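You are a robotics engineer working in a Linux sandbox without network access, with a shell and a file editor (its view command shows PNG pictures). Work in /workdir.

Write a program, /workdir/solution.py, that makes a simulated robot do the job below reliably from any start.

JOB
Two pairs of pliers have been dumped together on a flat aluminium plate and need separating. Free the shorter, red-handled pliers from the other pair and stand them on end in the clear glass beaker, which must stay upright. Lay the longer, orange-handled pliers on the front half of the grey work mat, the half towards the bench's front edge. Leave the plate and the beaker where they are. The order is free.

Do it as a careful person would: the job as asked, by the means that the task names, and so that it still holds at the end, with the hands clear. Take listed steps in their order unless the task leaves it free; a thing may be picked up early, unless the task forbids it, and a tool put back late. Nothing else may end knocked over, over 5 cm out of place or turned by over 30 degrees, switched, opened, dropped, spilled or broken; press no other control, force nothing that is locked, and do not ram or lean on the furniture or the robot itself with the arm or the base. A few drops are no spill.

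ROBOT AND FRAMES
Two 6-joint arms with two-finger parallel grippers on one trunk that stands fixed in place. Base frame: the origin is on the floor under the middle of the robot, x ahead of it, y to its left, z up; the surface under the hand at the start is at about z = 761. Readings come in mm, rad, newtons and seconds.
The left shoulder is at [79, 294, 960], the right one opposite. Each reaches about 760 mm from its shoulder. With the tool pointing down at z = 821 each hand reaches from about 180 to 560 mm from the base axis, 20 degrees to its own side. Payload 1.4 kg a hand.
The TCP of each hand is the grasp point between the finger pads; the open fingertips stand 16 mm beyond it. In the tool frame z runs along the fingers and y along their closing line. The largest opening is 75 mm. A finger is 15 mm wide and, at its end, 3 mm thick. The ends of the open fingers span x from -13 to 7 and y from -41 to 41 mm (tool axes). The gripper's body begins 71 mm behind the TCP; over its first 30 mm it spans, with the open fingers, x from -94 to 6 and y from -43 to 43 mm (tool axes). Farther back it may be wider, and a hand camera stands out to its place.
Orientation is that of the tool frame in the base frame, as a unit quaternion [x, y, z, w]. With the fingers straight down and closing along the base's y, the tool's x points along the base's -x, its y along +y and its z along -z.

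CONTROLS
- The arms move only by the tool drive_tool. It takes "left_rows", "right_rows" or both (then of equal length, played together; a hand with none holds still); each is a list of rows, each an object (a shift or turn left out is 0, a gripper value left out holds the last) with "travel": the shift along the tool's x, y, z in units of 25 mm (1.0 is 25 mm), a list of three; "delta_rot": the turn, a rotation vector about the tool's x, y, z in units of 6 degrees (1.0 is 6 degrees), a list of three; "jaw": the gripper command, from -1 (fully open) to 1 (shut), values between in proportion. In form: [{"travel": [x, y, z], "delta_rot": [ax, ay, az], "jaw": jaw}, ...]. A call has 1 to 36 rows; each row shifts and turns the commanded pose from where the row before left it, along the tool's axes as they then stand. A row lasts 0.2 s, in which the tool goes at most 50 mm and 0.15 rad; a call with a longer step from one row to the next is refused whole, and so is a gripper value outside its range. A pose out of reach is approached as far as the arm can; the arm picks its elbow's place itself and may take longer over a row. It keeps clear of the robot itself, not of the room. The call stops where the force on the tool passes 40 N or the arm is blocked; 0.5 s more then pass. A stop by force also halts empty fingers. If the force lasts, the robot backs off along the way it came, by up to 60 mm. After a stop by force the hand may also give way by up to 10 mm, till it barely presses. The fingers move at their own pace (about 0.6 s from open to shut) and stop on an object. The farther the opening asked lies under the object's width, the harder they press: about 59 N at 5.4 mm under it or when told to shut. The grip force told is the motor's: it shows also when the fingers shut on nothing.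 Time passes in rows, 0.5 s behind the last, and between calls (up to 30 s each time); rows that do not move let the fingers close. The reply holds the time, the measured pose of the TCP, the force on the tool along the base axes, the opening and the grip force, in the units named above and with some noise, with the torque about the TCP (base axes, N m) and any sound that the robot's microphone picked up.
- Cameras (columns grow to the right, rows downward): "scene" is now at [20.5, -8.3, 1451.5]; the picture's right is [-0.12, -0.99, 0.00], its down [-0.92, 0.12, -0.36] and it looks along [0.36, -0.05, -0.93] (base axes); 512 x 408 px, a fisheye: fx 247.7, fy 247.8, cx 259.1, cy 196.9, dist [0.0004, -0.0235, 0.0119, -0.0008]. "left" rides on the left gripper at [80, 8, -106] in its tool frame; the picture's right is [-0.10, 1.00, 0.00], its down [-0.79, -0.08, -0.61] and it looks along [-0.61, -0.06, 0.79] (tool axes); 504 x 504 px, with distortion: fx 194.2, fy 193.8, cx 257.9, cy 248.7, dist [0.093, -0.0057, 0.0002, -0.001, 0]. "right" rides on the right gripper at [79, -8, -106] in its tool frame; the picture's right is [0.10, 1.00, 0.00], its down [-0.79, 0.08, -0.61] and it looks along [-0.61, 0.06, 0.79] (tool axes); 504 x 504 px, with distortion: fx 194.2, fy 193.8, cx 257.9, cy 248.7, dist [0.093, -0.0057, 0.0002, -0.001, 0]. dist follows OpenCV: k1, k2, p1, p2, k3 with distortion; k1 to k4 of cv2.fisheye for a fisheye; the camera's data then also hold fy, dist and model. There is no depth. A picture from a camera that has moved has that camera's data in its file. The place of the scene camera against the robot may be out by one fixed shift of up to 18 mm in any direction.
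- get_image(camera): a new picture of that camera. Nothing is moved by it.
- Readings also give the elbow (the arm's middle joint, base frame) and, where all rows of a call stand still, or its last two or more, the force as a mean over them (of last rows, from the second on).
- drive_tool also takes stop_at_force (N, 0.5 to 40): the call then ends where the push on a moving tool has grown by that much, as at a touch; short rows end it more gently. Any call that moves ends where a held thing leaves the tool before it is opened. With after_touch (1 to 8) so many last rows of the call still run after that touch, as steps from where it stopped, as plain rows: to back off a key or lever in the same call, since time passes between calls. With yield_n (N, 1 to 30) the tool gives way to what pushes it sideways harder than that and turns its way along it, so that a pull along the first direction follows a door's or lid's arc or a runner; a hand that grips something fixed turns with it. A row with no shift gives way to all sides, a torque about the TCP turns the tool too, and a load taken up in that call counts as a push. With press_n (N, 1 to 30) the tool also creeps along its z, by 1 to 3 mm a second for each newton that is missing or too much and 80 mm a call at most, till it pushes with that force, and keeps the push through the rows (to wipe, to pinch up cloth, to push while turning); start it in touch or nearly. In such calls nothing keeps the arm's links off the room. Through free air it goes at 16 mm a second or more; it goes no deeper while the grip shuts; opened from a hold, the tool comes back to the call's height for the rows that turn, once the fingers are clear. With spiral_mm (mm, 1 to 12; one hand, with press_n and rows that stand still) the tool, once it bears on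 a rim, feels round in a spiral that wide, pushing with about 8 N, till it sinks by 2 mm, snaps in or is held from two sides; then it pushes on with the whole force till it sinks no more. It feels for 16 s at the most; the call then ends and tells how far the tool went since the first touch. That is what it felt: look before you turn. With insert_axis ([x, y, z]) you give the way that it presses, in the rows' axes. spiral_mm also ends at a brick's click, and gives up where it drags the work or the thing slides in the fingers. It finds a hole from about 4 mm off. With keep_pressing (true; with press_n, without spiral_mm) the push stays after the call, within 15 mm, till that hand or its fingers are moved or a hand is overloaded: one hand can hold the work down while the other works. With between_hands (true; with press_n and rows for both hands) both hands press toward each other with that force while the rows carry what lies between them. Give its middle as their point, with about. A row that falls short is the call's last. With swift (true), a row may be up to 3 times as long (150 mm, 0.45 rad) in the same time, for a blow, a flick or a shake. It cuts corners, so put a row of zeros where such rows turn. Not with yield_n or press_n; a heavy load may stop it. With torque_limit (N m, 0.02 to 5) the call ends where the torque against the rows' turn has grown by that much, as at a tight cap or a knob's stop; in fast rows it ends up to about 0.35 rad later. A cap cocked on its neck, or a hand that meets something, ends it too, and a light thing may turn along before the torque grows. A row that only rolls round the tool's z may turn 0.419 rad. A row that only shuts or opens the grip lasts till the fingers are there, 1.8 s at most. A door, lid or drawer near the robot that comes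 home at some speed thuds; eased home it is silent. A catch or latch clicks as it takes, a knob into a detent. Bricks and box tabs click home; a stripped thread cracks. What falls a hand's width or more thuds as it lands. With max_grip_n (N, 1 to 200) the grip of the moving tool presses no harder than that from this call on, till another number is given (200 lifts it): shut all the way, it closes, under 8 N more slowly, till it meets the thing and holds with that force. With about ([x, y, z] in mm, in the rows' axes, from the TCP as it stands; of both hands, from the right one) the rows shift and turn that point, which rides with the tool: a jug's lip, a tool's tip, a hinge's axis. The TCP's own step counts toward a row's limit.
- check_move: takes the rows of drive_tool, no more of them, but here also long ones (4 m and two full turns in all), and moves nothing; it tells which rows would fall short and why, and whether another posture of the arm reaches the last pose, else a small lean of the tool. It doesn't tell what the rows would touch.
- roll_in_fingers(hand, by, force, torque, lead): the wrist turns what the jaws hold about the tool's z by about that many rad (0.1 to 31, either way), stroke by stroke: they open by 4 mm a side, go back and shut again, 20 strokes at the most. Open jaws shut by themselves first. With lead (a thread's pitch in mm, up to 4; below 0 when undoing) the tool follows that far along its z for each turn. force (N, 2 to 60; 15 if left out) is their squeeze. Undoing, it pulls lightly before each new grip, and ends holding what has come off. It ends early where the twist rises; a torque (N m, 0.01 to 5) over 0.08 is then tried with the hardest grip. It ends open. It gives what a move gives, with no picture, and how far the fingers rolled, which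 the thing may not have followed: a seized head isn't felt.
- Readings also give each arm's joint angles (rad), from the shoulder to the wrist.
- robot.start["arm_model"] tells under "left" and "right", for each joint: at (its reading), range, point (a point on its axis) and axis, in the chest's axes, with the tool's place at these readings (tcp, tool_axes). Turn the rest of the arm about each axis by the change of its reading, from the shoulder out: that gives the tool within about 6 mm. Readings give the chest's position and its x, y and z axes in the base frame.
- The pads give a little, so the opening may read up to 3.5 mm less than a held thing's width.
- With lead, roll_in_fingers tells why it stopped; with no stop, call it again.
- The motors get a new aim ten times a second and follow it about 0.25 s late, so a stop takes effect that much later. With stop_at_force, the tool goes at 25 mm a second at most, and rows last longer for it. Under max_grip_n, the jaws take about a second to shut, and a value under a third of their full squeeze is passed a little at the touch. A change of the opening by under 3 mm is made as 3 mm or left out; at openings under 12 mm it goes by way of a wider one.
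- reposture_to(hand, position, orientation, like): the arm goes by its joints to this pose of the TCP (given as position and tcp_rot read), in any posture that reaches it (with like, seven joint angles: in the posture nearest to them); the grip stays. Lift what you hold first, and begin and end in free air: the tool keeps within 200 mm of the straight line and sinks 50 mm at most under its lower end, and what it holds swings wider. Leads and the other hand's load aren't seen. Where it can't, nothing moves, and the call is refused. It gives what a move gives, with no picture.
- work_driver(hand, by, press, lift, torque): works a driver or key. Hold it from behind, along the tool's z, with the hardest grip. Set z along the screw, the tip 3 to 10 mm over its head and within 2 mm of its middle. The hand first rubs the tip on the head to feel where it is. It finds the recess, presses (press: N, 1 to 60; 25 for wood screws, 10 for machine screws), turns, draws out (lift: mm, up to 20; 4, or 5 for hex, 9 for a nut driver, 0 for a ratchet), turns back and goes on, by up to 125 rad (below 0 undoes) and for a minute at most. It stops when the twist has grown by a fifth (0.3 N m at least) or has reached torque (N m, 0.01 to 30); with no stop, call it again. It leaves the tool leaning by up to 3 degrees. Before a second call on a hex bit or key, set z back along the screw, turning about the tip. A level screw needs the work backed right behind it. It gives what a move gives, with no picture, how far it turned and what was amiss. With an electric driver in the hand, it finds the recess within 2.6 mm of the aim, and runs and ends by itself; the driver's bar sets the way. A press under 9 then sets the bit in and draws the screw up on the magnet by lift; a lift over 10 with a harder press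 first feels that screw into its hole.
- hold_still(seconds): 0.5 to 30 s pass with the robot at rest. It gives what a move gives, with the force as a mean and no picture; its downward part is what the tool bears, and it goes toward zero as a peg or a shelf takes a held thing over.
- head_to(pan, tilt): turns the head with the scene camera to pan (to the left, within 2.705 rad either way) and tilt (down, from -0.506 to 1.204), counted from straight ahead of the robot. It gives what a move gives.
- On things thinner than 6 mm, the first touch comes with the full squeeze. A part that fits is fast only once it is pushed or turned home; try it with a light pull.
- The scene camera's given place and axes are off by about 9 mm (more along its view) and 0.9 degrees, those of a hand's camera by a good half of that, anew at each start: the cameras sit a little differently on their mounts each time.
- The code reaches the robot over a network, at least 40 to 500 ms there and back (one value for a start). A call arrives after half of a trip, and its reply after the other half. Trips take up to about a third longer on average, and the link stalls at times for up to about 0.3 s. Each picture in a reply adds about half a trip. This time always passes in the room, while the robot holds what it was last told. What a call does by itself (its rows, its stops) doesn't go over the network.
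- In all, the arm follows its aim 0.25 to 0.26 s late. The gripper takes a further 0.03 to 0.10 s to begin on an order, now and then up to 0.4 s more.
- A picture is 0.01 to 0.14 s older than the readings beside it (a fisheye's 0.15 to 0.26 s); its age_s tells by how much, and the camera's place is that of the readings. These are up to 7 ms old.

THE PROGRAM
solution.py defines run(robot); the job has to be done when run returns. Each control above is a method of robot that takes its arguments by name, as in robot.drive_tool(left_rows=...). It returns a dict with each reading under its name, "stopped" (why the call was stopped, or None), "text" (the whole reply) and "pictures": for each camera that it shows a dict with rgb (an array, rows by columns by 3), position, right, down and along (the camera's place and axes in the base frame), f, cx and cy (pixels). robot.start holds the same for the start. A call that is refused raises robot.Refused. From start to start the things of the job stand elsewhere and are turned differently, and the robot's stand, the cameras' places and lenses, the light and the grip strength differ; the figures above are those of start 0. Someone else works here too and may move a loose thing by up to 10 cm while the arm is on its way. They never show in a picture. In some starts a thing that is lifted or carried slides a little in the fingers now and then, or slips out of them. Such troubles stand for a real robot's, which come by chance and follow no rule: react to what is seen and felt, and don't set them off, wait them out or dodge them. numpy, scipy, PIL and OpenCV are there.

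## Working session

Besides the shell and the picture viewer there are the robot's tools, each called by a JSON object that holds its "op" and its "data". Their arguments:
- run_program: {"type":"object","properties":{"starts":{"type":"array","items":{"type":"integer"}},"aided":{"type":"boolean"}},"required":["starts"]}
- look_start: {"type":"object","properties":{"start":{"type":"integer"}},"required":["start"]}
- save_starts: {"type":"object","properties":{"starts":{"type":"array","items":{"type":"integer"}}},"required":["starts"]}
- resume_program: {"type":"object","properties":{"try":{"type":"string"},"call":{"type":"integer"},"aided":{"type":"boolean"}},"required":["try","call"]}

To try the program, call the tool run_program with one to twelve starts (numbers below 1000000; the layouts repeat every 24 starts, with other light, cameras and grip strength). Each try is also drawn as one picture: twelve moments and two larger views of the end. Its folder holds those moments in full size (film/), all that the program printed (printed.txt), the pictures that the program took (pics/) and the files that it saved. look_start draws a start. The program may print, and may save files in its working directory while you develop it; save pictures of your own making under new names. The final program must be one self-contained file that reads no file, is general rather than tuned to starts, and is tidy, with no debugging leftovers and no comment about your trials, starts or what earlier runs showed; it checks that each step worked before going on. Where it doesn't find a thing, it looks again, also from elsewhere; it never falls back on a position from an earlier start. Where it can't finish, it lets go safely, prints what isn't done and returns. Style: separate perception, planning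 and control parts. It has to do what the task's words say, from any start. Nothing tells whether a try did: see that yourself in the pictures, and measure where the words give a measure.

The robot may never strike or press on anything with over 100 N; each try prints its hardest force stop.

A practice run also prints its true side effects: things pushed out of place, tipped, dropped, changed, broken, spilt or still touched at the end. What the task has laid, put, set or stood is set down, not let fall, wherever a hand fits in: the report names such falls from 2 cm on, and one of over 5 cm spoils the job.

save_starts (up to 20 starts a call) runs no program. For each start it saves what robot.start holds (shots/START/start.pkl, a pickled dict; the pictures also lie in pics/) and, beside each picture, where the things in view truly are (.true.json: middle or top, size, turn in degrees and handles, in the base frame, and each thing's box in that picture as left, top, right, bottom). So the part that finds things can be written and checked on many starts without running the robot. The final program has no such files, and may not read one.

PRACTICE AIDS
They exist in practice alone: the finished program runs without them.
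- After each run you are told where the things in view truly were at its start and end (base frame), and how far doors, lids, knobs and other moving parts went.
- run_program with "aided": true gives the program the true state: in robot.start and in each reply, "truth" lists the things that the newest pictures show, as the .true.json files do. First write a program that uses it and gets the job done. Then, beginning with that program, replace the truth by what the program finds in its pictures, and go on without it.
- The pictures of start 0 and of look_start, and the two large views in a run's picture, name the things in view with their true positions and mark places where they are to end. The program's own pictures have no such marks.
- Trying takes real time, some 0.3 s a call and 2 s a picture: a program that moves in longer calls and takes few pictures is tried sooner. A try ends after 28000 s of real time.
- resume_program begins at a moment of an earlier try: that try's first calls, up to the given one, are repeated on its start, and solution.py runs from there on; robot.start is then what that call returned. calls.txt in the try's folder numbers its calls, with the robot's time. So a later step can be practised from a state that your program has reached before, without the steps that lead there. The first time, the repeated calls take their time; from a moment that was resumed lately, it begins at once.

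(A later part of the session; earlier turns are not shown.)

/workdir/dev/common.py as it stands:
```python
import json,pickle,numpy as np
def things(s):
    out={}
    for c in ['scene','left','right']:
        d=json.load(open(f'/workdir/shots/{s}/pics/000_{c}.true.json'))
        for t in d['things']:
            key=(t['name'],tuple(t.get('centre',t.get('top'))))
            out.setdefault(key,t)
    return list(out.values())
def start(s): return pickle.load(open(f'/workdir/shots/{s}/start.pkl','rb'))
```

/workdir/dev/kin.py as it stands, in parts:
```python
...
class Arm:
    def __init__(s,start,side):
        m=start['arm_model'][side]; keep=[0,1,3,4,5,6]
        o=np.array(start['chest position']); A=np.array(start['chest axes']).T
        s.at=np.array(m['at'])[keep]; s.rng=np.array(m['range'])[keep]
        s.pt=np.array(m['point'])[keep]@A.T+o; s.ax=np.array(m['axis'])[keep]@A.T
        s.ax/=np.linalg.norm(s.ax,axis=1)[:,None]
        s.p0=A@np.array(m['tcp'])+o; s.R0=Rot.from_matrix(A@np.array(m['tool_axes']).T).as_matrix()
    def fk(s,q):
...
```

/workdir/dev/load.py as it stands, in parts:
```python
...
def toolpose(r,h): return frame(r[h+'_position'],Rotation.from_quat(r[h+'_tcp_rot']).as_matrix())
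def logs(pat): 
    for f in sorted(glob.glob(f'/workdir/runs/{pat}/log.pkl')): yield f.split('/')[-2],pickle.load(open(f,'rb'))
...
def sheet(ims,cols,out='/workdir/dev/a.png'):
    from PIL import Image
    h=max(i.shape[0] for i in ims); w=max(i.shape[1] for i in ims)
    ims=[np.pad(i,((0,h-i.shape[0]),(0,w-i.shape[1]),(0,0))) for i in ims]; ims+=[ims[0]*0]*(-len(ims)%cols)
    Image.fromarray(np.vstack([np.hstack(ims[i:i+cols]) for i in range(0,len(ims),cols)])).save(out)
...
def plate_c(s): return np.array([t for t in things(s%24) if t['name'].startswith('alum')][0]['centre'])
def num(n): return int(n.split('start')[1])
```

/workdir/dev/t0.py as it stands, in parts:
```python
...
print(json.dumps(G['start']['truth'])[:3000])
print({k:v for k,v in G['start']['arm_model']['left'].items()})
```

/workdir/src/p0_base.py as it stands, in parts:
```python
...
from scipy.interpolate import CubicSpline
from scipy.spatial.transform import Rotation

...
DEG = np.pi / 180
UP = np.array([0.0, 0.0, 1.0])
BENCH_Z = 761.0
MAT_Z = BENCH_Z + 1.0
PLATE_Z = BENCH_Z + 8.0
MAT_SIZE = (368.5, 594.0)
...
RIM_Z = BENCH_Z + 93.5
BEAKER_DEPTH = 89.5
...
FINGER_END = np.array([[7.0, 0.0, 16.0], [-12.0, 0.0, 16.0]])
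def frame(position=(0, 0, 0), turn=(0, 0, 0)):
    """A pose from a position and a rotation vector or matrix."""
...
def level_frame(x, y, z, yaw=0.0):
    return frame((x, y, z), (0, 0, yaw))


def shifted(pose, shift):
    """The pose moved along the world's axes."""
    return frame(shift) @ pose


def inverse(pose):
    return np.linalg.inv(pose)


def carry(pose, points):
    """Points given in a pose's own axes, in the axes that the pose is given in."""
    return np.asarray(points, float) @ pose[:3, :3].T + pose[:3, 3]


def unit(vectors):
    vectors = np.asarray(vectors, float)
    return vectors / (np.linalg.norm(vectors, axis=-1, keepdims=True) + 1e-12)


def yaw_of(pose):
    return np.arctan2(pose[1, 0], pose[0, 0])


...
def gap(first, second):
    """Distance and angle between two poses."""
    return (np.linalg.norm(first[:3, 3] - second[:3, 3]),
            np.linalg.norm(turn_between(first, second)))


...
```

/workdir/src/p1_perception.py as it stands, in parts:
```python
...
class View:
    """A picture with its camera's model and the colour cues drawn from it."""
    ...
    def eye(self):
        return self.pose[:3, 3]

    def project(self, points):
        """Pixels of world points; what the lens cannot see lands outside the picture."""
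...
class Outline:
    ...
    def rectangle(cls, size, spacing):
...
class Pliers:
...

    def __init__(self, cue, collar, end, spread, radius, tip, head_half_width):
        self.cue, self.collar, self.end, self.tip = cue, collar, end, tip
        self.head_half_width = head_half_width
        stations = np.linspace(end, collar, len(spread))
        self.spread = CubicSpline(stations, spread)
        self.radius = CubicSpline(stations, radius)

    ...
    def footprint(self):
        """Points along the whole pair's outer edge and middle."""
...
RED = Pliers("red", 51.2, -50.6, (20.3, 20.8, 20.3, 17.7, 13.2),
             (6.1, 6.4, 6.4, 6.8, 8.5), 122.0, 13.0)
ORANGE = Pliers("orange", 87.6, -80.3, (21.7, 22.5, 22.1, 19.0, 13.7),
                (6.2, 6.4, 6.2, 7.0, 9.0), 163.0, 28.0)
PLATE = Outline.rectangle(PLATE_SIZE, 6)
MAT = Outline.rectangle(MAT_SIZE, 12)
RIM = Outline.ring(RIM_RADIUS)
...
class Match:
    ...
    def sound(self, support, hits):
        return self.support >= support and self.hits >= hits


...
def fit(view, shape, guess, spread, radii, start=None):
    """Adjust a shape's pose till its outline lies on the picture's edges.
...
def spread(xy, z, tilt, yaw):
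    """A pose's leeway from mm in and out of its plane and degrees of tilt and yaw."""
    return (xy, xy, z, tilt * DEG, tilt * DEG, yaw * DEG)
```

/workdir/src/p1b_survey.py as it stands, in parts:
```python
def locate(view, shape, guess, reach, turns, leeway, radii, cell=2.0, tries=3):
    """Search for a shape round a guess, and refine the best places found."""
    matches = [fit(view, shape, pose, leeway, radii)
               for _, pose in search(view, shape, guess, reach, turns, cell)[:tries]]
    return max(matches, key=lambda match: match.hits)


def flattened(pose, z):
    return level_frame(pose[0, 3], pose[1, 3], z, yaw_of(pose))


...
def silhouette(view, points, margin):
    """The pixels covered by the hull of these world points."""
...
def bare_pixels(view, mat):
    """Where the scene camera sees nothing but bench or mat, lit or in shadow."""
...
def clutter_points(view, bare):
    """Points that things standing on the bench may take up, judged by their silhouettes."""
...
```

View /workdir/dev/a.png

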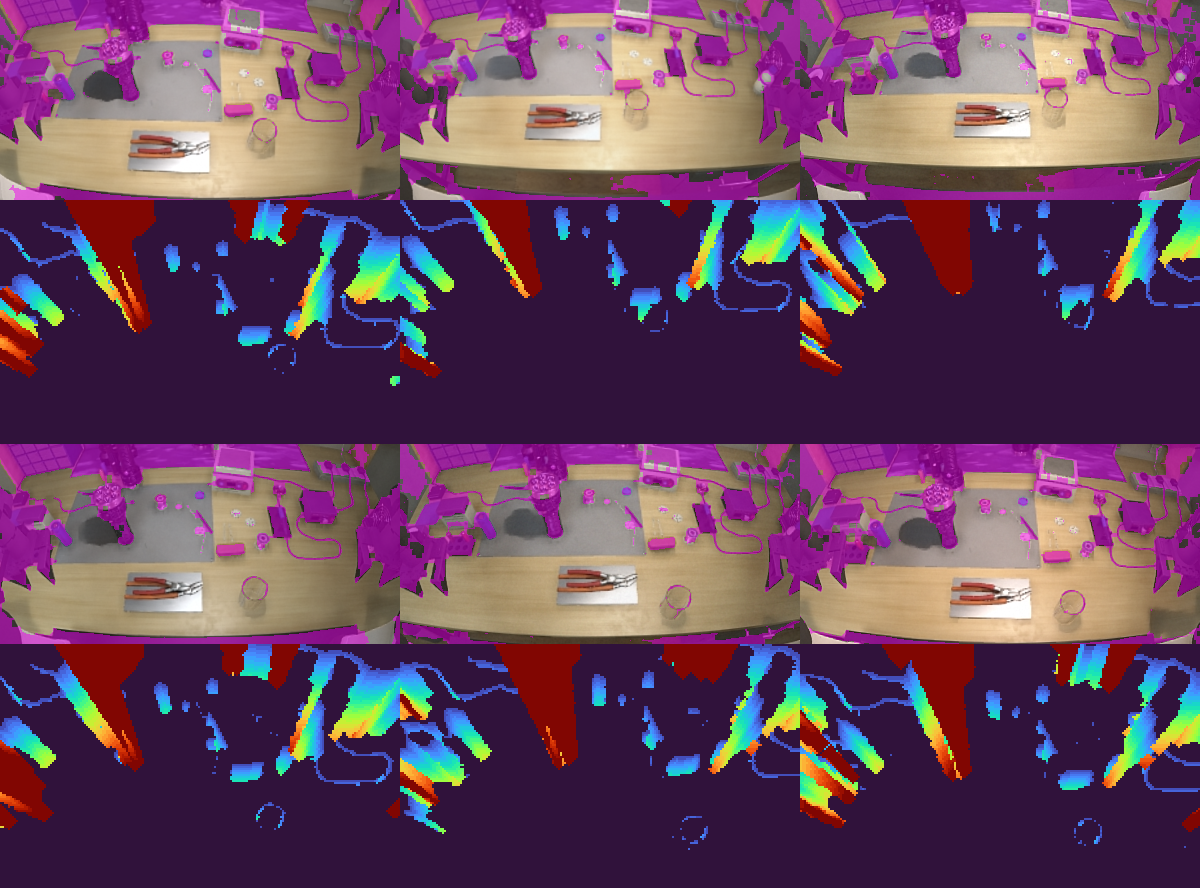

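```bash
cd /workdir; cat >> src/p1b_survey.py <<'E'
def beaker_points(rim, loaded):
    """Points on the beaker's wall and, if it is loaded, round the pliers that stick out."""
    heights = np.arange(BENCH_Z - RIM_Z, 95 if loaded else 1, 8.5)
    return carry(rim, np.vstack([RIM.points[::3] * (1 + max(z, 0) / 80) + z * UP for z in heights]))


def find_lying(view, pliers):
    """Look all over the bench for a pair of pliers that lies flat."""
    match = locate(view, pliers, level_frame(420, 30, PLATE_Z + 8), (280, 500),
                   np.arange(0, 360, 6) * DEG, spread(5, 3, 3, 5), (3, 2, 1.5), cell=3, tries=5)
    return match if match.sound(0.6, 50) else None


def find_standing(view, rim):
    """Look for the red pliers standing head down in the beaker."""
    foot = shifted(rim, -BEAKER_DEPTH * UP)
    leans = [(0, 0, 0)] + [18 * DEG * direction for direction in RIM.normals[::12]]
    matches = []
    for lean in leans:
        for spin in np.arange(0, 180, 30) * DEG:
            guess = foot @ frame(-50 * np.cross(lean, UP), lean) @ head_down(RED, spin)
            matches.append(fit(view, RED, guess, (3, 6, 6, 0.3, 0.15, 0.15), (4, 2, 1.5)))
    return max(matches, key=lambda match: match.hits)


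def head_down(pliers, azimuth):
    """Pliers on end with their tip at the origin and their upper side turned away from azimuth."""
    return (level_frame(0, 0, 0, azimuth) @ frame(turn=(0, np.pi / 2, 0))
            @ frame((-pliers.tip, 0, 0), (np.pi, 0, 0)))


@dataclass
class Scene:
    """What the scene camera shows. What it does not show is None."""

    mat: np.ndarray
    plate: np.ndarray
    rim: np.ndarray
    lying: dict
    red_stands: bool
    clutter: np.ndarray


def read_scene(view, known_mat=None):
    """Find the things of the job; the mat levels the picture and anchors the world."""
    match = locate(view, MAT, level_frame(650, 150, MAT_Z), (200, 350), np.arange(-20, 21, 2) * DEG,
                   spread(20, 20, 1.5, 3), (4, 3, 2, 2), cell=3)
    if not match.sound(0.5, 70):
        return None
    mat = flattened(match.pose, MAT_Z)
    if known_mat is not None and gap(mat, known_mat)[0] < 20:
        mat = known_mat
    view.pose = mat @ inverse(match.pose) @ view.pose
    bare = bare_pixels(view, mat)

    match = locate(view, PLATE, level_frame(380, 50, PLATE_Z), (200, 300),
                   np.arange(-90, 90, 4) * DEG, spread(10, 1, 0.3, 5), (3, 2, 2), cell=3)
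    plate = flattened(match.pose, PLATE_Z) if match.sound(0.6, 60) else None
    if plate is not None:
        bare |= silhouette(view, carry(plate, PLATE.points), 3)

    match = locate(view, RIM, level_frame(380, -50, RIM_Z), (220, 450), [0],
                   spread(5, 2, 0.3, 0.01), (2, 1.5))
    rim = flattened(match.pose, RIM_Z) if match.sound(0.5, 36) else None

    found = {pliers: find_lying(view, pliers) for pliers in (RED, ORANGE)}
    red_stands = False
    if rim is not None:
        standing = find_standing(view, rim)
        red_stands = standing.hits >= 35 and (found[RED] is None or standing.hits > found[RED].hits)
        bare |= silhouette(view, beaker_points(rim, red_stands), 2)
    if red_stands:
        found[RED] = None
    lying = {pliers: match.pose for pliers, match in found.items() if match}
    for pliers, pose in lying.items():
        bare |= silhouette(view, carry(pose, pliers.footprint), 4)
    return Scene(mat, plate, rim, lying, red_stands, clutter_points(view, bare))


E
cat > src/p2_planning.py <<'E'
# ============================================================================
# Planning
# ============================================================================

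GRIP_DEPTH = 5.5     # of the fingertips under the handles' middle plane
HOVER = 100.0        # height over a thing from which the hand first looks at it

# Balls (x, y, z, radius) that cover the gripper with its camera, in the tool's axes.
GRIPPER = np.array(
    [(x, side * y, z, radius) for side in (1, -1)
     for x, y, z, radius in [(0, 38, 8, 10), (-10, 42, -15, 18), (-24, 46, -44, 26),
                             (-64, 40, -56, 26), (-22, 30, -82, 32), (-68, 30, -82, 32)]]
    + [(-44, 0, -125, 42), (-44, 0, -170, 42), (80, 0, -106, 32), (35, 0, -120, 26)], float)

TRUNK = np.array([(130, y, z) for y in range(-400, 401, 20) for z in range(760, 981, 20)], float)


def angle_about(axis, start, end):
    """The turn about an axis that brings one direction nearest to another."""
    start, end = (v - (v @ axis)[..., None] * axis for v in (start, end))
    return np.arctan2(np.cross(start, end) @ axis, (start * end).sum(-1))


class Arm:
    """The kinematics of one arm, for many poses at a time."""

    JOINTS = [0, 1, 3, 4, 5, 6]

    def __init__(self, start, side):
        model = start["arm_model"][side]
        chest = frame(start["chest position"], np.transpose(start["chest axes"]))
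        self.zero = np.array(model["at"])[self.JOINTS]
        self.low, self.high = np.array(model["range"])[self.JOINTS].T
        self.points = carry(chest, np.array(model["point"])[self.JOINTS])
        self.axes = unit(np.array(model["axis"])[self.JOINTS] @ chest[:3, :3].T)
        self.home = chest @ frame(model["tcp"], Rotation.from_matrix(
            np.transpose(model["tool_axes"])).as_matrix())
        self.wrist = self.points[5] + self.axes[5] * ((self.points[4] - self.points[5]) @ self.axes[5])

    def _swing(self, joint, angles):
        poses = np.tile(np.eye(4), (len(angles), 1, 1))
        poses[:, :3, :3] = Rotation.from_rotvec(angles[:, None] * self.axes[joint]).as_matrix()
        poses[:, :3, 3] = self.points[joint] - poses[:, :3, :3] @ self.points[joint]
        return poses

    def forward(self, joints):
        """The tool's poses, and points along the forearm."""
        motion, hinges = np.eye(4), []
        for joint, angles in enumerate((joints - self.zero).T):
            motion = motion @ self._swing(joint, angles)
            hinges.append(motion[:, :3, :3] @ self.points[joint] + motion[:, :3, 3])
        return motion @ self.home, np.linspace(hinges[2], hinges[3], 6, axis=1)

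    def solve(self, poses):
        """The joint angles for tool poses, and how far they stay from the arm's limits."""
        base, pitch, yaw, roll = self.axes[[0, 1, 4, 5]]
        shoulder, elbow, hinge = self.points[1:4]
        motion = poses @ inverse(self.home)
        wrist = motion[:, :3, :3] @ self.wrist + motion[:, :3, 3]
        pan = angle_about(base, self.wrist - self.points[0], wrist - self.points[0])
        motion = self._swing(0, -pan) @ motion

        pointing = motion[:, :3, :3] @ roll
        at_home = angle_about(yaw, pitch, roll)
        sway = np.sign(at_home) * np.arccos(np.clip(pointing @ pitch, -1, 1)) - at_home
        swayed = self._swing(4, sway)[:, :3, :3]
        dip = angle_about(pitch, swayed @ roll, pointing)
        dipped = self._swing(1, dip)[:, :3, :3]
        spin = angle_about(roll, yaw, np.swapaxes(dipped @ swayed, 1, 2) @ motion[:, :3, :3] @ yaw)

        goal = motion[:, :3, :3] @ self.wrist + motion[:, :3, 3] + dipped @ (hinge - self.wrist)
        upper, fore, span = (np.linalg.norm(np.cross(v, pitch), axis=-1)
                             for v in (elbow - shoulder, hinge - elbow, goal - shoulder))
        bend = np.arccos(np.clip((span ** 2 - upper ** 2 - fore ** 2) / (2 * upper * fore), -1, 1))
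        at_home = angle_about(pitch, elbow - shoulder, hinge - elbow)
        flex = np.sign(at_home) * bend - at_home
        flexed = self._swing(2, flex)[:, :3, :3] @ (hinge - elbow) + elbow
        lift = angle_about(pitch, flexed - shoulder, goal - shoulder)

        signs = np.sign(self.axes[1:4] @ pitch)
        joints = self.zero + np.column_stack(
            [pan, signs[0] * lift, signs[1] * flex, signs[2] * (dip - lift - flex), sway, spin])
        middle = (self.low + self.high) / 2
        joints = middle + (joints - middle + np.pi) % (2 * np.pi) - np.pi
        margin = np.minimum(joints - self.low, self.high - joints).min(1)
        return joints, np.minimum(margin, (bend - 0.35) / 2)


@dataclass
class Load:
    pliers: Pliers
    pose: np.ndarray   # in the tool's axes


def grip_on(pliers, lean, facing):
    """The tool's pose on a pair of pliers, with the fingers leaning toward their head.

    With facing 1 the hand's camera is on the side of the head, with -1 on that of the handles.
    """
    pose = frame(turn=(0, -lean, 0)) @ frame(turn=np.diag([facing, -facing, -1.0]))
    lowest = min(carry(pose, FINGER_END), key=lambda point: point[2])
    return shifted(pose, np.array([pliers.grip, 0, -GRIP_DEPTH]) - lowest)


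def look_pose(rim, azimuth, side):
    """Where upright pliers are held while their hand looks past them at the rim."""
    return level_frame(*rim[:3, 3], azimuth) @ frame((-75, 45 * side, 25)) @ head_down(RED, 0)


class Planner:
    """Chooses grips, resting places and routes in one surveyed scene.

    Choices are rated by their tightest margin: 1 is comfortable, 0 is no margin at all.
    """

    def __init__(self, scene):
        self.scene = scene
        beaker = [] if scene.rim is None else [beaker_points(scene.rim, scene.red_stands)]
        self.fixed = cKDTree(np.vstack([scene.clutter, TRUNK]))
        self.everything = cKDTree(np.vstack([scene.clutter, TRUNK] + beaker))

    def room(self, hand, joints, load=None, obstacles=None, floor=BENCH_Z - 40):
        """The least free space round the arm and its load, for each set of joint angles."""
        balls = GRIPPER
        if load is not None:
            held = carry(load.pose, load.pliers.footprint[1::3])
            balls = np.vstack([balls, np.column_stack([held, np.full(len(held), 26)])])
        poses, forearm = hand.arm.forward(joints)
        centres = balls[:, :3] @ np.swapaxes(poses[:, :3, :3], 1, 2) + poses[:, None, :3, 3]
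        centres = np.concatenate([centres, forearm], axis=1) + hand.offset
        radii = np.r_[balls[:, 3], np.full(forearm.shape[1], 46)]
        distance = (obstacles or self.everything).query(centres, distance_upper_bound=100)[0]
        return (np.minimum(distance, np.minimum(centres[..., 2] - floor, 100)) - radii).min(1)

    def rate(self, hand, poses, load=None, obstacles=None):
        """How comfortably the hand takes up each of these poses."""
        joints, margin = hand.arm.solve(shifted(poses, -hand.offset))
        rating = margin / 0.3
        reached = rating > 0
        if reached.any():
            room = self.room(hand, joints[reached], load, obstacles)
            rating[reached] = np.minimum(rating[reached], room / 30)
        return np.minimum(rating, 1 + 0.1 * rating)

    def rate_descent(self, hand, poses, load=None):
        return np.minimum(self.rate(hand, poses), self.rate(hand, shifted(poses, HOVER * UP), load))

    def route(self, hand, goal):
        """Poses, as the arm reads them, that lead to a goal clear of all things; or None."""
        ends = hand.arm.solve(np.array([hand.reading, shifted(goal, -hand.offset)]))[0]
        ends = np.clip(ends, hand.arm.low, hand.arm.high)
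        floor = PLATE_Z + 10
        wanted = np.minimum(self.room(hand, ends, hand.load, floor=floor) - 3, 30)
        scatter = np.random.default_rng(0).normal(size=(300, 6)) * np.linspace(0, 0.6, 300)[:, None]
        best, best_slack = None, -12
        for via in np.clip(ends.mean(0) + scatter, hand.arm.low + 0.1, hand.arm.high - 0.1):
            joints = CubicSpline([0, 0.5, 1], [ends[0], via, ends[1]])(np.linspace(0, 1, 31))
            joints = np.clip(joints, hand.arm.low, hand.arm.high)
            needed = np.interp(np.linspace(0, 1, 31), [0, 0.4, 0.6, 1],
                               [wanted[0], 30, 30, wanted[1]])
            slack = (self.room(hand, joints, hand.load, floor=floor) - needed).min()
            if slack > best_slack:
                best, best_slack = joints, slack
            if slack >= 0:
                break
        return None if best is None else hand.arm.forward(best)[0]

    def stand(self, hand, load):
        """Rating, azimuth and looking side for standing the load in the beaker."""
        rim, tool = self.scene.rim, inverse(load.pose)
        options = [(azimuth, side) for azimuth in np.arange(-180, 180, 7.5) * DEG for side in (1, -1)]
        looks = np.array([look_pose(rim, *option) for option in options]) @ tool
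        entries = np.array([frame(rim[:3, 3]) @ head_down(RED, azimuth) for azimuth, _ in options]) @ tool
        bottoms = shifted(entries, -BEAKER_DEPTH * UP)
        retreats = bottoms @ frame((0, 0, -60))
        rating = np.min([self.rate(hand, looks, load, self.fixed),
                         self.rate(hand, shifted(entries, 25 * UP), None, self.fixed),
                         self.rate(hand, bottoms, None, self.fixed),
                         self.rate(hand, retreats, None, self.fixed)], axis=0)
        return (rating.max(), *options[rating.argmax()])

    def spots(self, pliers, area, size, z):
        """Flat poses of the pliers inside a rectangle, and how far they keep from edges and things."""
        cell = 4.0
        half = np.array(size) / 2
        x, y = np.meshgrid(*(np.arange(-h, h + 1, cell) for h in half), indexing="ij")
        ground = carry(area, np.stack([x, y, 0 * x], -1))
        ground[..., 2] = BENCH_Z + 2
        free = np.minimum(self.everything.query(ground, distance_upper_bound=60)[0],
                          np.minimum(half[0] - np.abs(x), half[1] - np.abs(y)))
        places = np.column_stack([x[::2, ::2].ravel(), y[::2, ::2].ravel()])
        poses, margins = [], []
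        for yaw in np.arange(0, 360, 5) * DEG:
            shape = carry(level_frame(0, 0, 0, yaw), pliers.footprint)[:, :2]
            cells = (places[:, None] + shape + half) / cell
            margin = ndimage.map_coordinates(free, np.moveaxis(cells, -1, 0), order=1).min(1)
            for index in np.argsort(-margin)[:25]:
                if margin[index] > 3:
                    poses.append(area @ level_frame(*places[index], z - area[2, 3], yaw))
                    margins.append(margin[index])
        return np.reshape(poses, (-1, 4, 4)), np.array(margins)

    @cached_property
    def mat_spots(self):
        """Resting places for the orange pliers on the mat's front half."""
        front_half = self.scene.mat @ frame((-MAT_SIZE[0] / 4, 0, 0))
        return self.spots(ORANGE, front_half, (MAT_SIZE[0] / 2, MAT_SIZE[1] - 50), MAT_Z + 8)

    def lay(self, hand, load, spots):
        """Rating and pose of the best of these resting places."""
        poses, margins = spots
        if not len(poses):
            return -1.0, None
        rating = np.minimum(self.rate_descent(hand, poses @ inverse(load.pose), load), margins / 25)
        return rating.max(), poses[rating.argmax()]

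    def pick(self, hands, pliers, sequel):
        """Rating, hand and grip for taking up a pair; sequel(hand, load) rates what follows."""
        best = (-1.0, None, None)
        for hand in hands:
            for facing in (1, -1):
                for lean in np.array(pliers.leans) * DEG:
                    grip = grip_on(pliers, lean, facing)
                    rating = self.rate_descent(hand, (self.scene.lying[pliers] @ grip)[None])[0]
                    if rating > best[0]:
                        rating = min(rating, sequel(hand, Load(pliers, inverse(grip))))
                    if rating > best[0]:
                        best = (rating, hand, grip)
        return best


E
python - <<'E'
s=open('/workdir/src/p1_perception.py').read()
s=s.replace('''    def __init__(self, cue, collar, end, spread, radius, tip, head_half_width):
        self.cue, self.collar, self.end, self.tip = cue, collar, end, tip
''','''    def __init__(self, cue, collar, end, spread, radius, tip, head_half_width, grip, leans):
        self.cue, self.collar, self.end, self.tip = cue, collar, end, tip
        self.grip, self.leans = grip, leans
''')
s=s.replace("122.0, 13.0)","122.0, 13.0, 4.0, (30, 25, 35, 20, 15, 5))").replace("163.0, 28.0)","163.0, 28.0, 62.0, (15, 25, 5, 35, -10, -25))")
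open('/workdir/src/p1_perception.py','w').write(s)
s=open('/workdir/src/p0_base.py').read()
s=s.replace("from scipy.spatial.transform","from scipy.spatial import cKDTree\nfrom scipy.spatial.transform")
open('/workdir/src/p0_base.py','w').write(s)
E
mv src/p1_perception.py src/p1a_perception.py
cat > dev/t7.py <<'E'
from load import *
import time,types
for n,G in logs('006_*'):
    c,r=G['log'][0]; v=View(r['pictures'][c]); t0=time.time()
    sc=read_scene(v); P=Planner(sc); t1=time.time()
    hands=[types.SimpleNamespace(arm=Arm(G['start'],s),offset=np.zeros(3),side=s,load=None) for s in('left','right')]
    if n.endswith('t0'):
        for c,r2 in G['log'][:5]:
            T=toolpose(r2,'left'); q,m=hands[0].arm.solve(T[None]); print(np.degrees(q[0]-np.array(r2['left_joint angles'])[Arm.JOINTS]),gap(hands[0].arm.forward(q)[0][0],T))
    def desc(g): return (int(np.sign(g[0,0])),round(np.degrees(np.arcsin(g[0,2]))))
    a,h,g=P.pick(hands,RED,lambda h,l:P.stand(h,l)[0]); st=P.stand(h,Load(RED,inverse(g))); t2=time.time()
    b,h2,g2=P.pick(hands,ORANGE,lambda h,l:P.lay(h,l,P.mat_spots)[0]); L=P.lay(h2,Load(ORANGE,inverse(g2)),P.mat_spots)[1]
    print(n[4:],plate_c(num(n))[:2],sc.red_stands,'red %.2f'%a,h.side,desc(g),'stand %.2f'%st[0],round(st[1]/DEG),st[2],'| org %.2f'%b,h2.side,desc(g2),carry(inverse(sc.plate),L[:3,3])[:2]+[320,80],round(yaw_of(L)/DEG),'best margin %.0f'%P.mat_spots[1].max(),np.diff([t0,t1,t2,time.time()]))
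E
cd dev; python t7.py
```

```text
[ 0. -0. -0.  0.  0.  0.] (np.float64(0.019587287658387516), np.float64(5.508181243884811e-11))
[ 0.   0.   0.  -0.1 -0.1  0. ] (np.float64(0.014279505303104536), np.float64(2.4805141103883877e-10))
[ 0.   0.1 -0.   0.   0.   0.1] (np.float64(0.013075354731795994), np.float64(2.4879159189904304e-10))
[ 0.1  0.   0.1 -0.1 -0.  -0. ] (np.float64(0.0035345891678846683), np.float64(1.1123114736552855e-10))
[ 0.  -0.  -0.   0.   0.1  0. ] (np.float64(0.019293233708443956), np.float64(1.1102746251101314e-10))
start0 [320.  80.] False red 1.12 left (1, 35) stand 1.16 -60 1 | org 0.20 left (-1, 25) [498.2  48.1] 59 best margin 12 [4.7 0.2 1. ]
start1 [420.  30.] False red 0.53 left (1, 35) stand 1.17 -60 1 | org -0.10 left (1, 35) [482.  167.3] -80 best margin 10 [3.7 0.2 0.5]
start11 [420. 130.] False red 1.16 left (1, 35) stand 1.16 -45 1 | org -0.01 left (1, 35) [495.3 312.8] 65 best margin 10 [5.1 0.2 0.5]
start15 [370.  30.] False red 0.26 left (1, 25) stand 0.49 -60 1 | org -0.13 right (-1, -25) [466.1 151.6] -90 best margin 10 [6.1 0.2 0.6]
start16 [420.  30.] False red 0.58 left (1, 35) stand 1.00 -52 1 | org -0.17 left (1, 35) [473.7 168.5] -80 best margin 11 [4.3 0.4 1. ]
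start17 [370. 130.] False red 1.13 left (1, 25) stand 1.13 -68 1 | org 0.11 left (-1, 15) [473.9  31.8] 95 best margin 11 [6.3 0.5 1.2]
start19 [320. 130.] False red 1.14 left (1, 35) stand 1.18 -82 1 | org 0.21 left (-1, 5) [466.5 135.7] -85 best margin 10 [4.4 0.2 1.1]
start2 [320. 130.] False red 1.13 left (1, 25) stand 1.15 -52 1 | org 0.29 left (-1, 15) [465.7  31.7] 90 best margin 12 [5.4 0.2 0.9]
start20 [370.  30.] False red 0.38 left (-1, 35) stand 0.38 -128 -1 | org 0.14 right (1, -25) [538.9 103.3] -120 best margin 9 [3.1 0.2 0.7]
start4 [370.  30.] False red 0.19 left (1, 30) stand 0.52 -60 1 | org 0.13 left (-1, 35) [466.5 111.6] -84 best margin 8 [5.5 0.2 0.6]
start7 [320.  30.] False red 0.47 left (-1, 30) stand 0.47 -135 -1 | org 0.17 right (1, -25) [537.6 104.1] -120 best margin 10 [5.6 0.4 1.4]
start9 [370. 130.] False red 1.17 left (1, 35) stand 1.18 -98 -1 | org 0.08 left (1, 35) [497.7  46.9] 61 best margin 11 [3.7 0.1 0.7]
```

```bash
cd /workdir/dev; cat > t8.py <<'E'
from load import *
import pickle
S={}
for n,G in logs('006_*'):
    c,r=G['log'][0]; v=View(r['pictures'][c]); sc=read_scene(v); S[n]=(sc,v.pose,G['start']['arm_model'],G['start']['chest position'],G['start']['chest axes'])
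pickle.dump({n:(dict(mat=s[0].mat,plate=s[0].plate,rim=s[0].rim,lying={k.cue:p for k,p in s[0].lying.items()},red_stands=False,clutter=s[0].clutter),)+s[1:] for n,s in S.items()},open('scenes.pkl','wb'))
ims=[]
for n in ['006_start0','006_start1','006_start11','006_start4']:
    G=pickle.load(open(f'/workdir/runs/{n}/log.pkl','rb')); c,r=G['log'][0]; v=View(r['pictures'][c]); sc=S[n][0]; v.pose=S[n][1]
    x,y=np.meshgrid(np.arange(680,380,-1.),np.arange(520,-120,-1.),indexing='ij')
    W=carry(sc.plate,np.stack([x-320,y-80,0*x-7],-1)); px=v.project(W).astype(np.float32)
    im=cv2.remap(v.rgb,px[...,0],px[...,1],cv2.INTER_CUBIC)
    P=carry(inverse(sc.plate),sc.clutter)+[320,80,0]
    for p in P[np.abs(P[:,2]+7)<4]: cv2.circle(im,(int(520-p[1]),int(680-p[0])),1,(255,0,255),-1)
    for p in P[np.abs(P[:,2]-193)<4]: cv2.circle(im,(int(520-p[1]),int(680-p[0])),0,(0,255,255),-1)
    cv2.rectangle(im,(520-485,680-625),(520+55,680-435),(0,255,0),1); cv2.circle(im,(520-228,680-523),45,(255,255,0),1)
    ims.append(im)
sheet(ims,2)
E
python t8.py
```

```text
(no output)
```

View /workdir/dev/a.png

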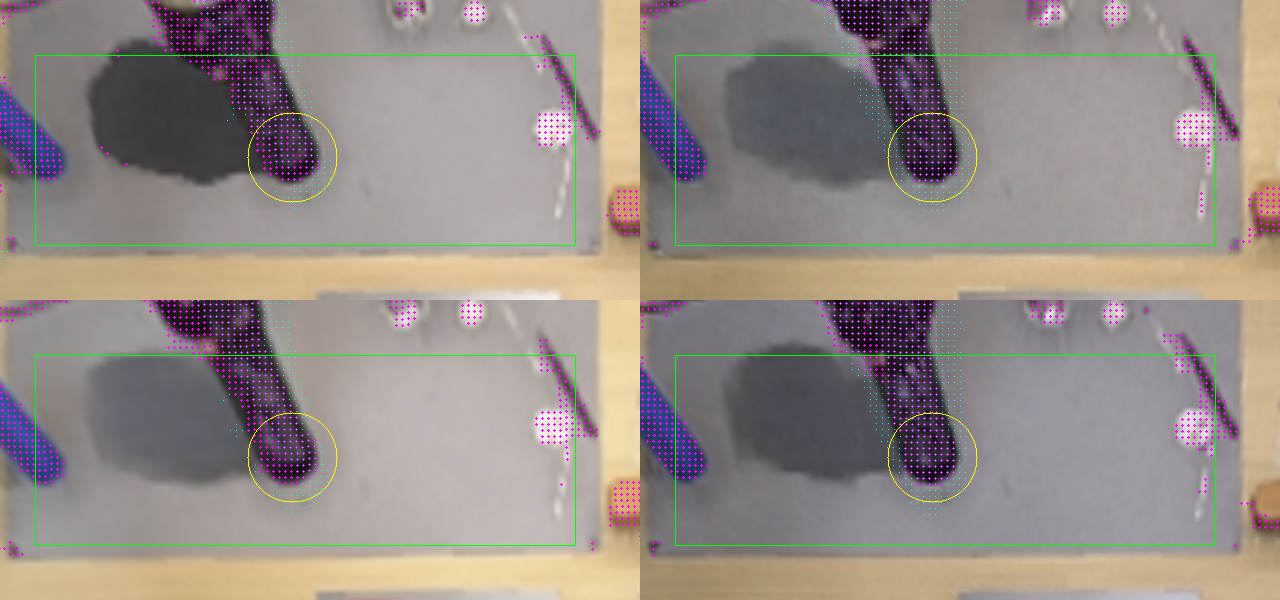

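```bash
cd /workdir/dev; cat > t9.py <<'E'
from load import *
import types,sys
S=pickle.load(open('scenes.pkl','rb'))
def balls(w):
    return np.array([(x,s*(y+w),z,r) for s in(1,-1) for x,y,z,r in[(0,1,12,6),(-5,6,-15,10),(-5,16,-50,12),(-40,8,-25,10),(-45,14,-55,12),(-85,8,-62,12)]]+[(x,y,-85,20) for x in(-12,-44,-76) for y in(-26,26)]+[(-44,0,-120,38),(-44,0,-165,40),(80,0,-106,28),(35,0,-120,22)],float)
FP=np.array([(x,s*h,0) for x,h in[(-80,26),(-50,29),(-20,29),(10,28.5),(45,26),(87,23),(110,22),(135,26),(160,24)] for s in(-1,0,1)])
seen=set()
for n,(d,vp,am,cp,ca) in S.items():
    pc=plate_c(num(n))
    if tuple(pc) in seen: continue
    seen.add(tuple(pc))
    st={'arm_model':am,'chest position':cp,'chest axes':ca}; off=d['plate'][:3,3]-pc; off[2]=0
    sw=carry(d['plate'],[(x-320,-38-(x-461)/7-80,-6) for x in range(461,535,5)])
    tree=cKDTree(np.vstack([d['clutter'],sw])); area=d['mat']@frame((-MAT_SIZE[0]/4,0,0)); half=np.array([MAT_SIZE[0]/4,272]); cell=2.
    x,y=np.meshgrid(*(np.arange(-h-20,h+21,cell) for h in half),indexing='ij'); g=carry(area,np.stack([x,y,0*x],-1)); g[...,2]=BENCH_Z+2
    fo=tree.query(g,distance_upper_bound=60)[0].clip(0,60); fb=np.minimum(half[0]-abs(x),half[1]-abs(y))
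    pl=np.column_stack([x[::2,::2].ravel(),y[::2,::2].ravel()]); P=[];MO=[];MB=[]
    for yaw in np.arange(0,360,4)*DEG:
        c=np.moveaxis((pl[:,None]+carry(level_frame(0,0,0,yaw),FP)[:,:2]+half+20)/cell,-1,0)
        mb=ndimage.map_coordinates(fb,c,order=1,cval=-50).min(1); mo=ndimage.map_coordinates(fo,c,order=1).min(1)
        ok=np.flatnonzero((mb>-3)&(mo>5))
        for i in ok: P.append(area@level_frame(*pl[i],8,yaw)); MO.append(mo[i]); MB.append(mb[i])
    P=np.array(P);MO=np.array(MO);MB=np.array(MB); res=[]
    for side in('left','right'):
        arm=Arm(st,side)
        def ev(T,B):
            q,m=arm.solve(shifted(T,-off)); room=np.full(len(T),-9.); ok=m>-.05
            if ok.any():
                TT,fa=arm.forward(q[ok]); C=np.concatenate([B[:,:3]@np.swapaxes(TT[:,:3,:3],1,2)+TT[:,None,:3,3],fa],1)+off
                room[ok]=(tree.query(C,distance_upper_bound=90)[0].clip(0,90)-np.r_[B[:,3],[42]*6]).min(1)
            return m,room
        for gx in(0,35,62,82):
            ORANGE.grip=gx
            for f in(1,-1):
                for lean in(-35,-25,-12,0,12,25,35):
                    G=grip_on(ORANGE,lean*DEG,f); pk=d['lying']['orange']@G
                    mp=ev(np.array([pk,shifted(pk,60*UP)]),balls(37))[0].min()
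                    if mp<0: continue
                    m,r=ev(P@G,balls(31)); m2,r2=ev(shifted(P@G,45*UP),balls(31)); m=np.minimum(m,m2); r=np.minimum(r,r2)
                    sc=np.min([(np.minimum(m,mp)+.05)/.2,(r-3)/22,(MO-3)/13,(MB+3)/16],0); i=sc.argmax()
                    res.append((round(sc[i],2),side[0],gx,f,lean,'at',*(carry(inverse(d['plate']),carry(P[i],(41,0,0)))[:2]+[320,80]).round().astype(int).tolist(),round(yaw_of(P[i])/DEG),'jm %.2f/%.2f room %.0f obs %.0f edge %.0f'%(mp,m[i],r[i],MO[i],MB[i])))
    res.sort(key=lambda r:-r[0]); print(n[4:],pc[:2],len(P))
    k=set()
    for r in res:
        key=(r[1],r[3],r[2]>40,round(r[8]/60),r[7]>228)
        if key not in k and len(k)<3 or (r[2]>40 and not any(q[2] for q in k)): k.add(key); print('   ',*r)
E
time python t9.py
```

```text
start0 [320.  80.] 4128
    0.79 l 62 -1 0 at 474 99 -85 jm 0.54/0.12 room 21 obs 13 edge 10
    0.77 l 0 1 12 at 465 129 91 jm 0.11/0.11 room 21 obs 13 edge 9
    0.67 l 0 -1 0 at 519 92 59 jm 0.65/0.09 room 19 obs 12 edge 9
start1 [420.  30.] 3722
    0.3 l 0 1 35 at 466 247 -84 jm 0.16/0.22 room 11 obs 7 edge 2
    0.27 l 0 -1 0 at 459 322 -88 jm 0.32/0.14 room 10 obs 11 edge 1
    0.27 l 35 1 35 at 456 274 -92 jm 0.06/0.12 room 10 obs 22 edge 1
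    0.27 l 62 -1 35 at 459 330 -88 jm 0.51/0.16 room 10 obs 12 edge 1
start11 [420. 130.] 3828
    0.52 l 0 -1 -12 at 461 93 92 jm 0.47/0.06 room 26 obs 11 edge 5
    0.52 l 82 1 12 at 463 103 -88 jm 0.11/0.06 room 16 obs 13 edge 5
    0.41 l 82 -1 35 at 464 91 -88 jm 0.60/0.10 room 12 obs 12 edge 5
start15 [370.  30.] 3647
    0.55 r 62 1 -35 at 522 84 -120 jm 0.59/0.16 room 17 obs 10 edge 6
    0.52 l 82 -1 25 at 464 91 -88 jm 0.52/0.06 room 20 obs 11 edge 5
    0.52 r 35 1 -35 at 464 91 -88 jm 0.55/0.06 room 32 obs 11 edge 5
start17 [370. 130.] 4219
    0.78 l 0 1 -12 at 474 101 96 jm 0.11/0.11 room 22 obs 14 edge 11
    0.77 l 0 -1 -12 at 464 97 92 jm 0.55/0.17 room 22 obs 15 edge 9
    0.71 l 82 -1 12 at 474 103 -84 jm 0.57/0.11 room 19 obs 12 edge 10
start19 [320. 130.] 4019
    0.79 l 0 -1 -35 at 518 88 -120 jm 0.33/0.29 room 28 obs 13 edge 10
    0.79 l 62 -1 -12 at 518 88 -120 jm 0.53/0.26 room 27 obs 13 edge 10
    0.78 l 0 1 0 at 519 91 60 jm 0.21/0.26 room 22 obs 13 edge 9
start7 [320.  30.] 3702
    0.64 r 35 1 -25 at 474 95 -84 jm 0.57/0.09 room 17 obs 12 edge 10
    0.6 r 62 1 -25 at 467 91 -88 jm 0.62/0.23 room 20 obs 11 edge 9
    0.59 l 82 -1 12 at 467 103 -88 jm 0.49/0.14 room 16 obs 11 edge 9
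real	2m45.154s
user	2m6.083s
sys	0m1.167s
```

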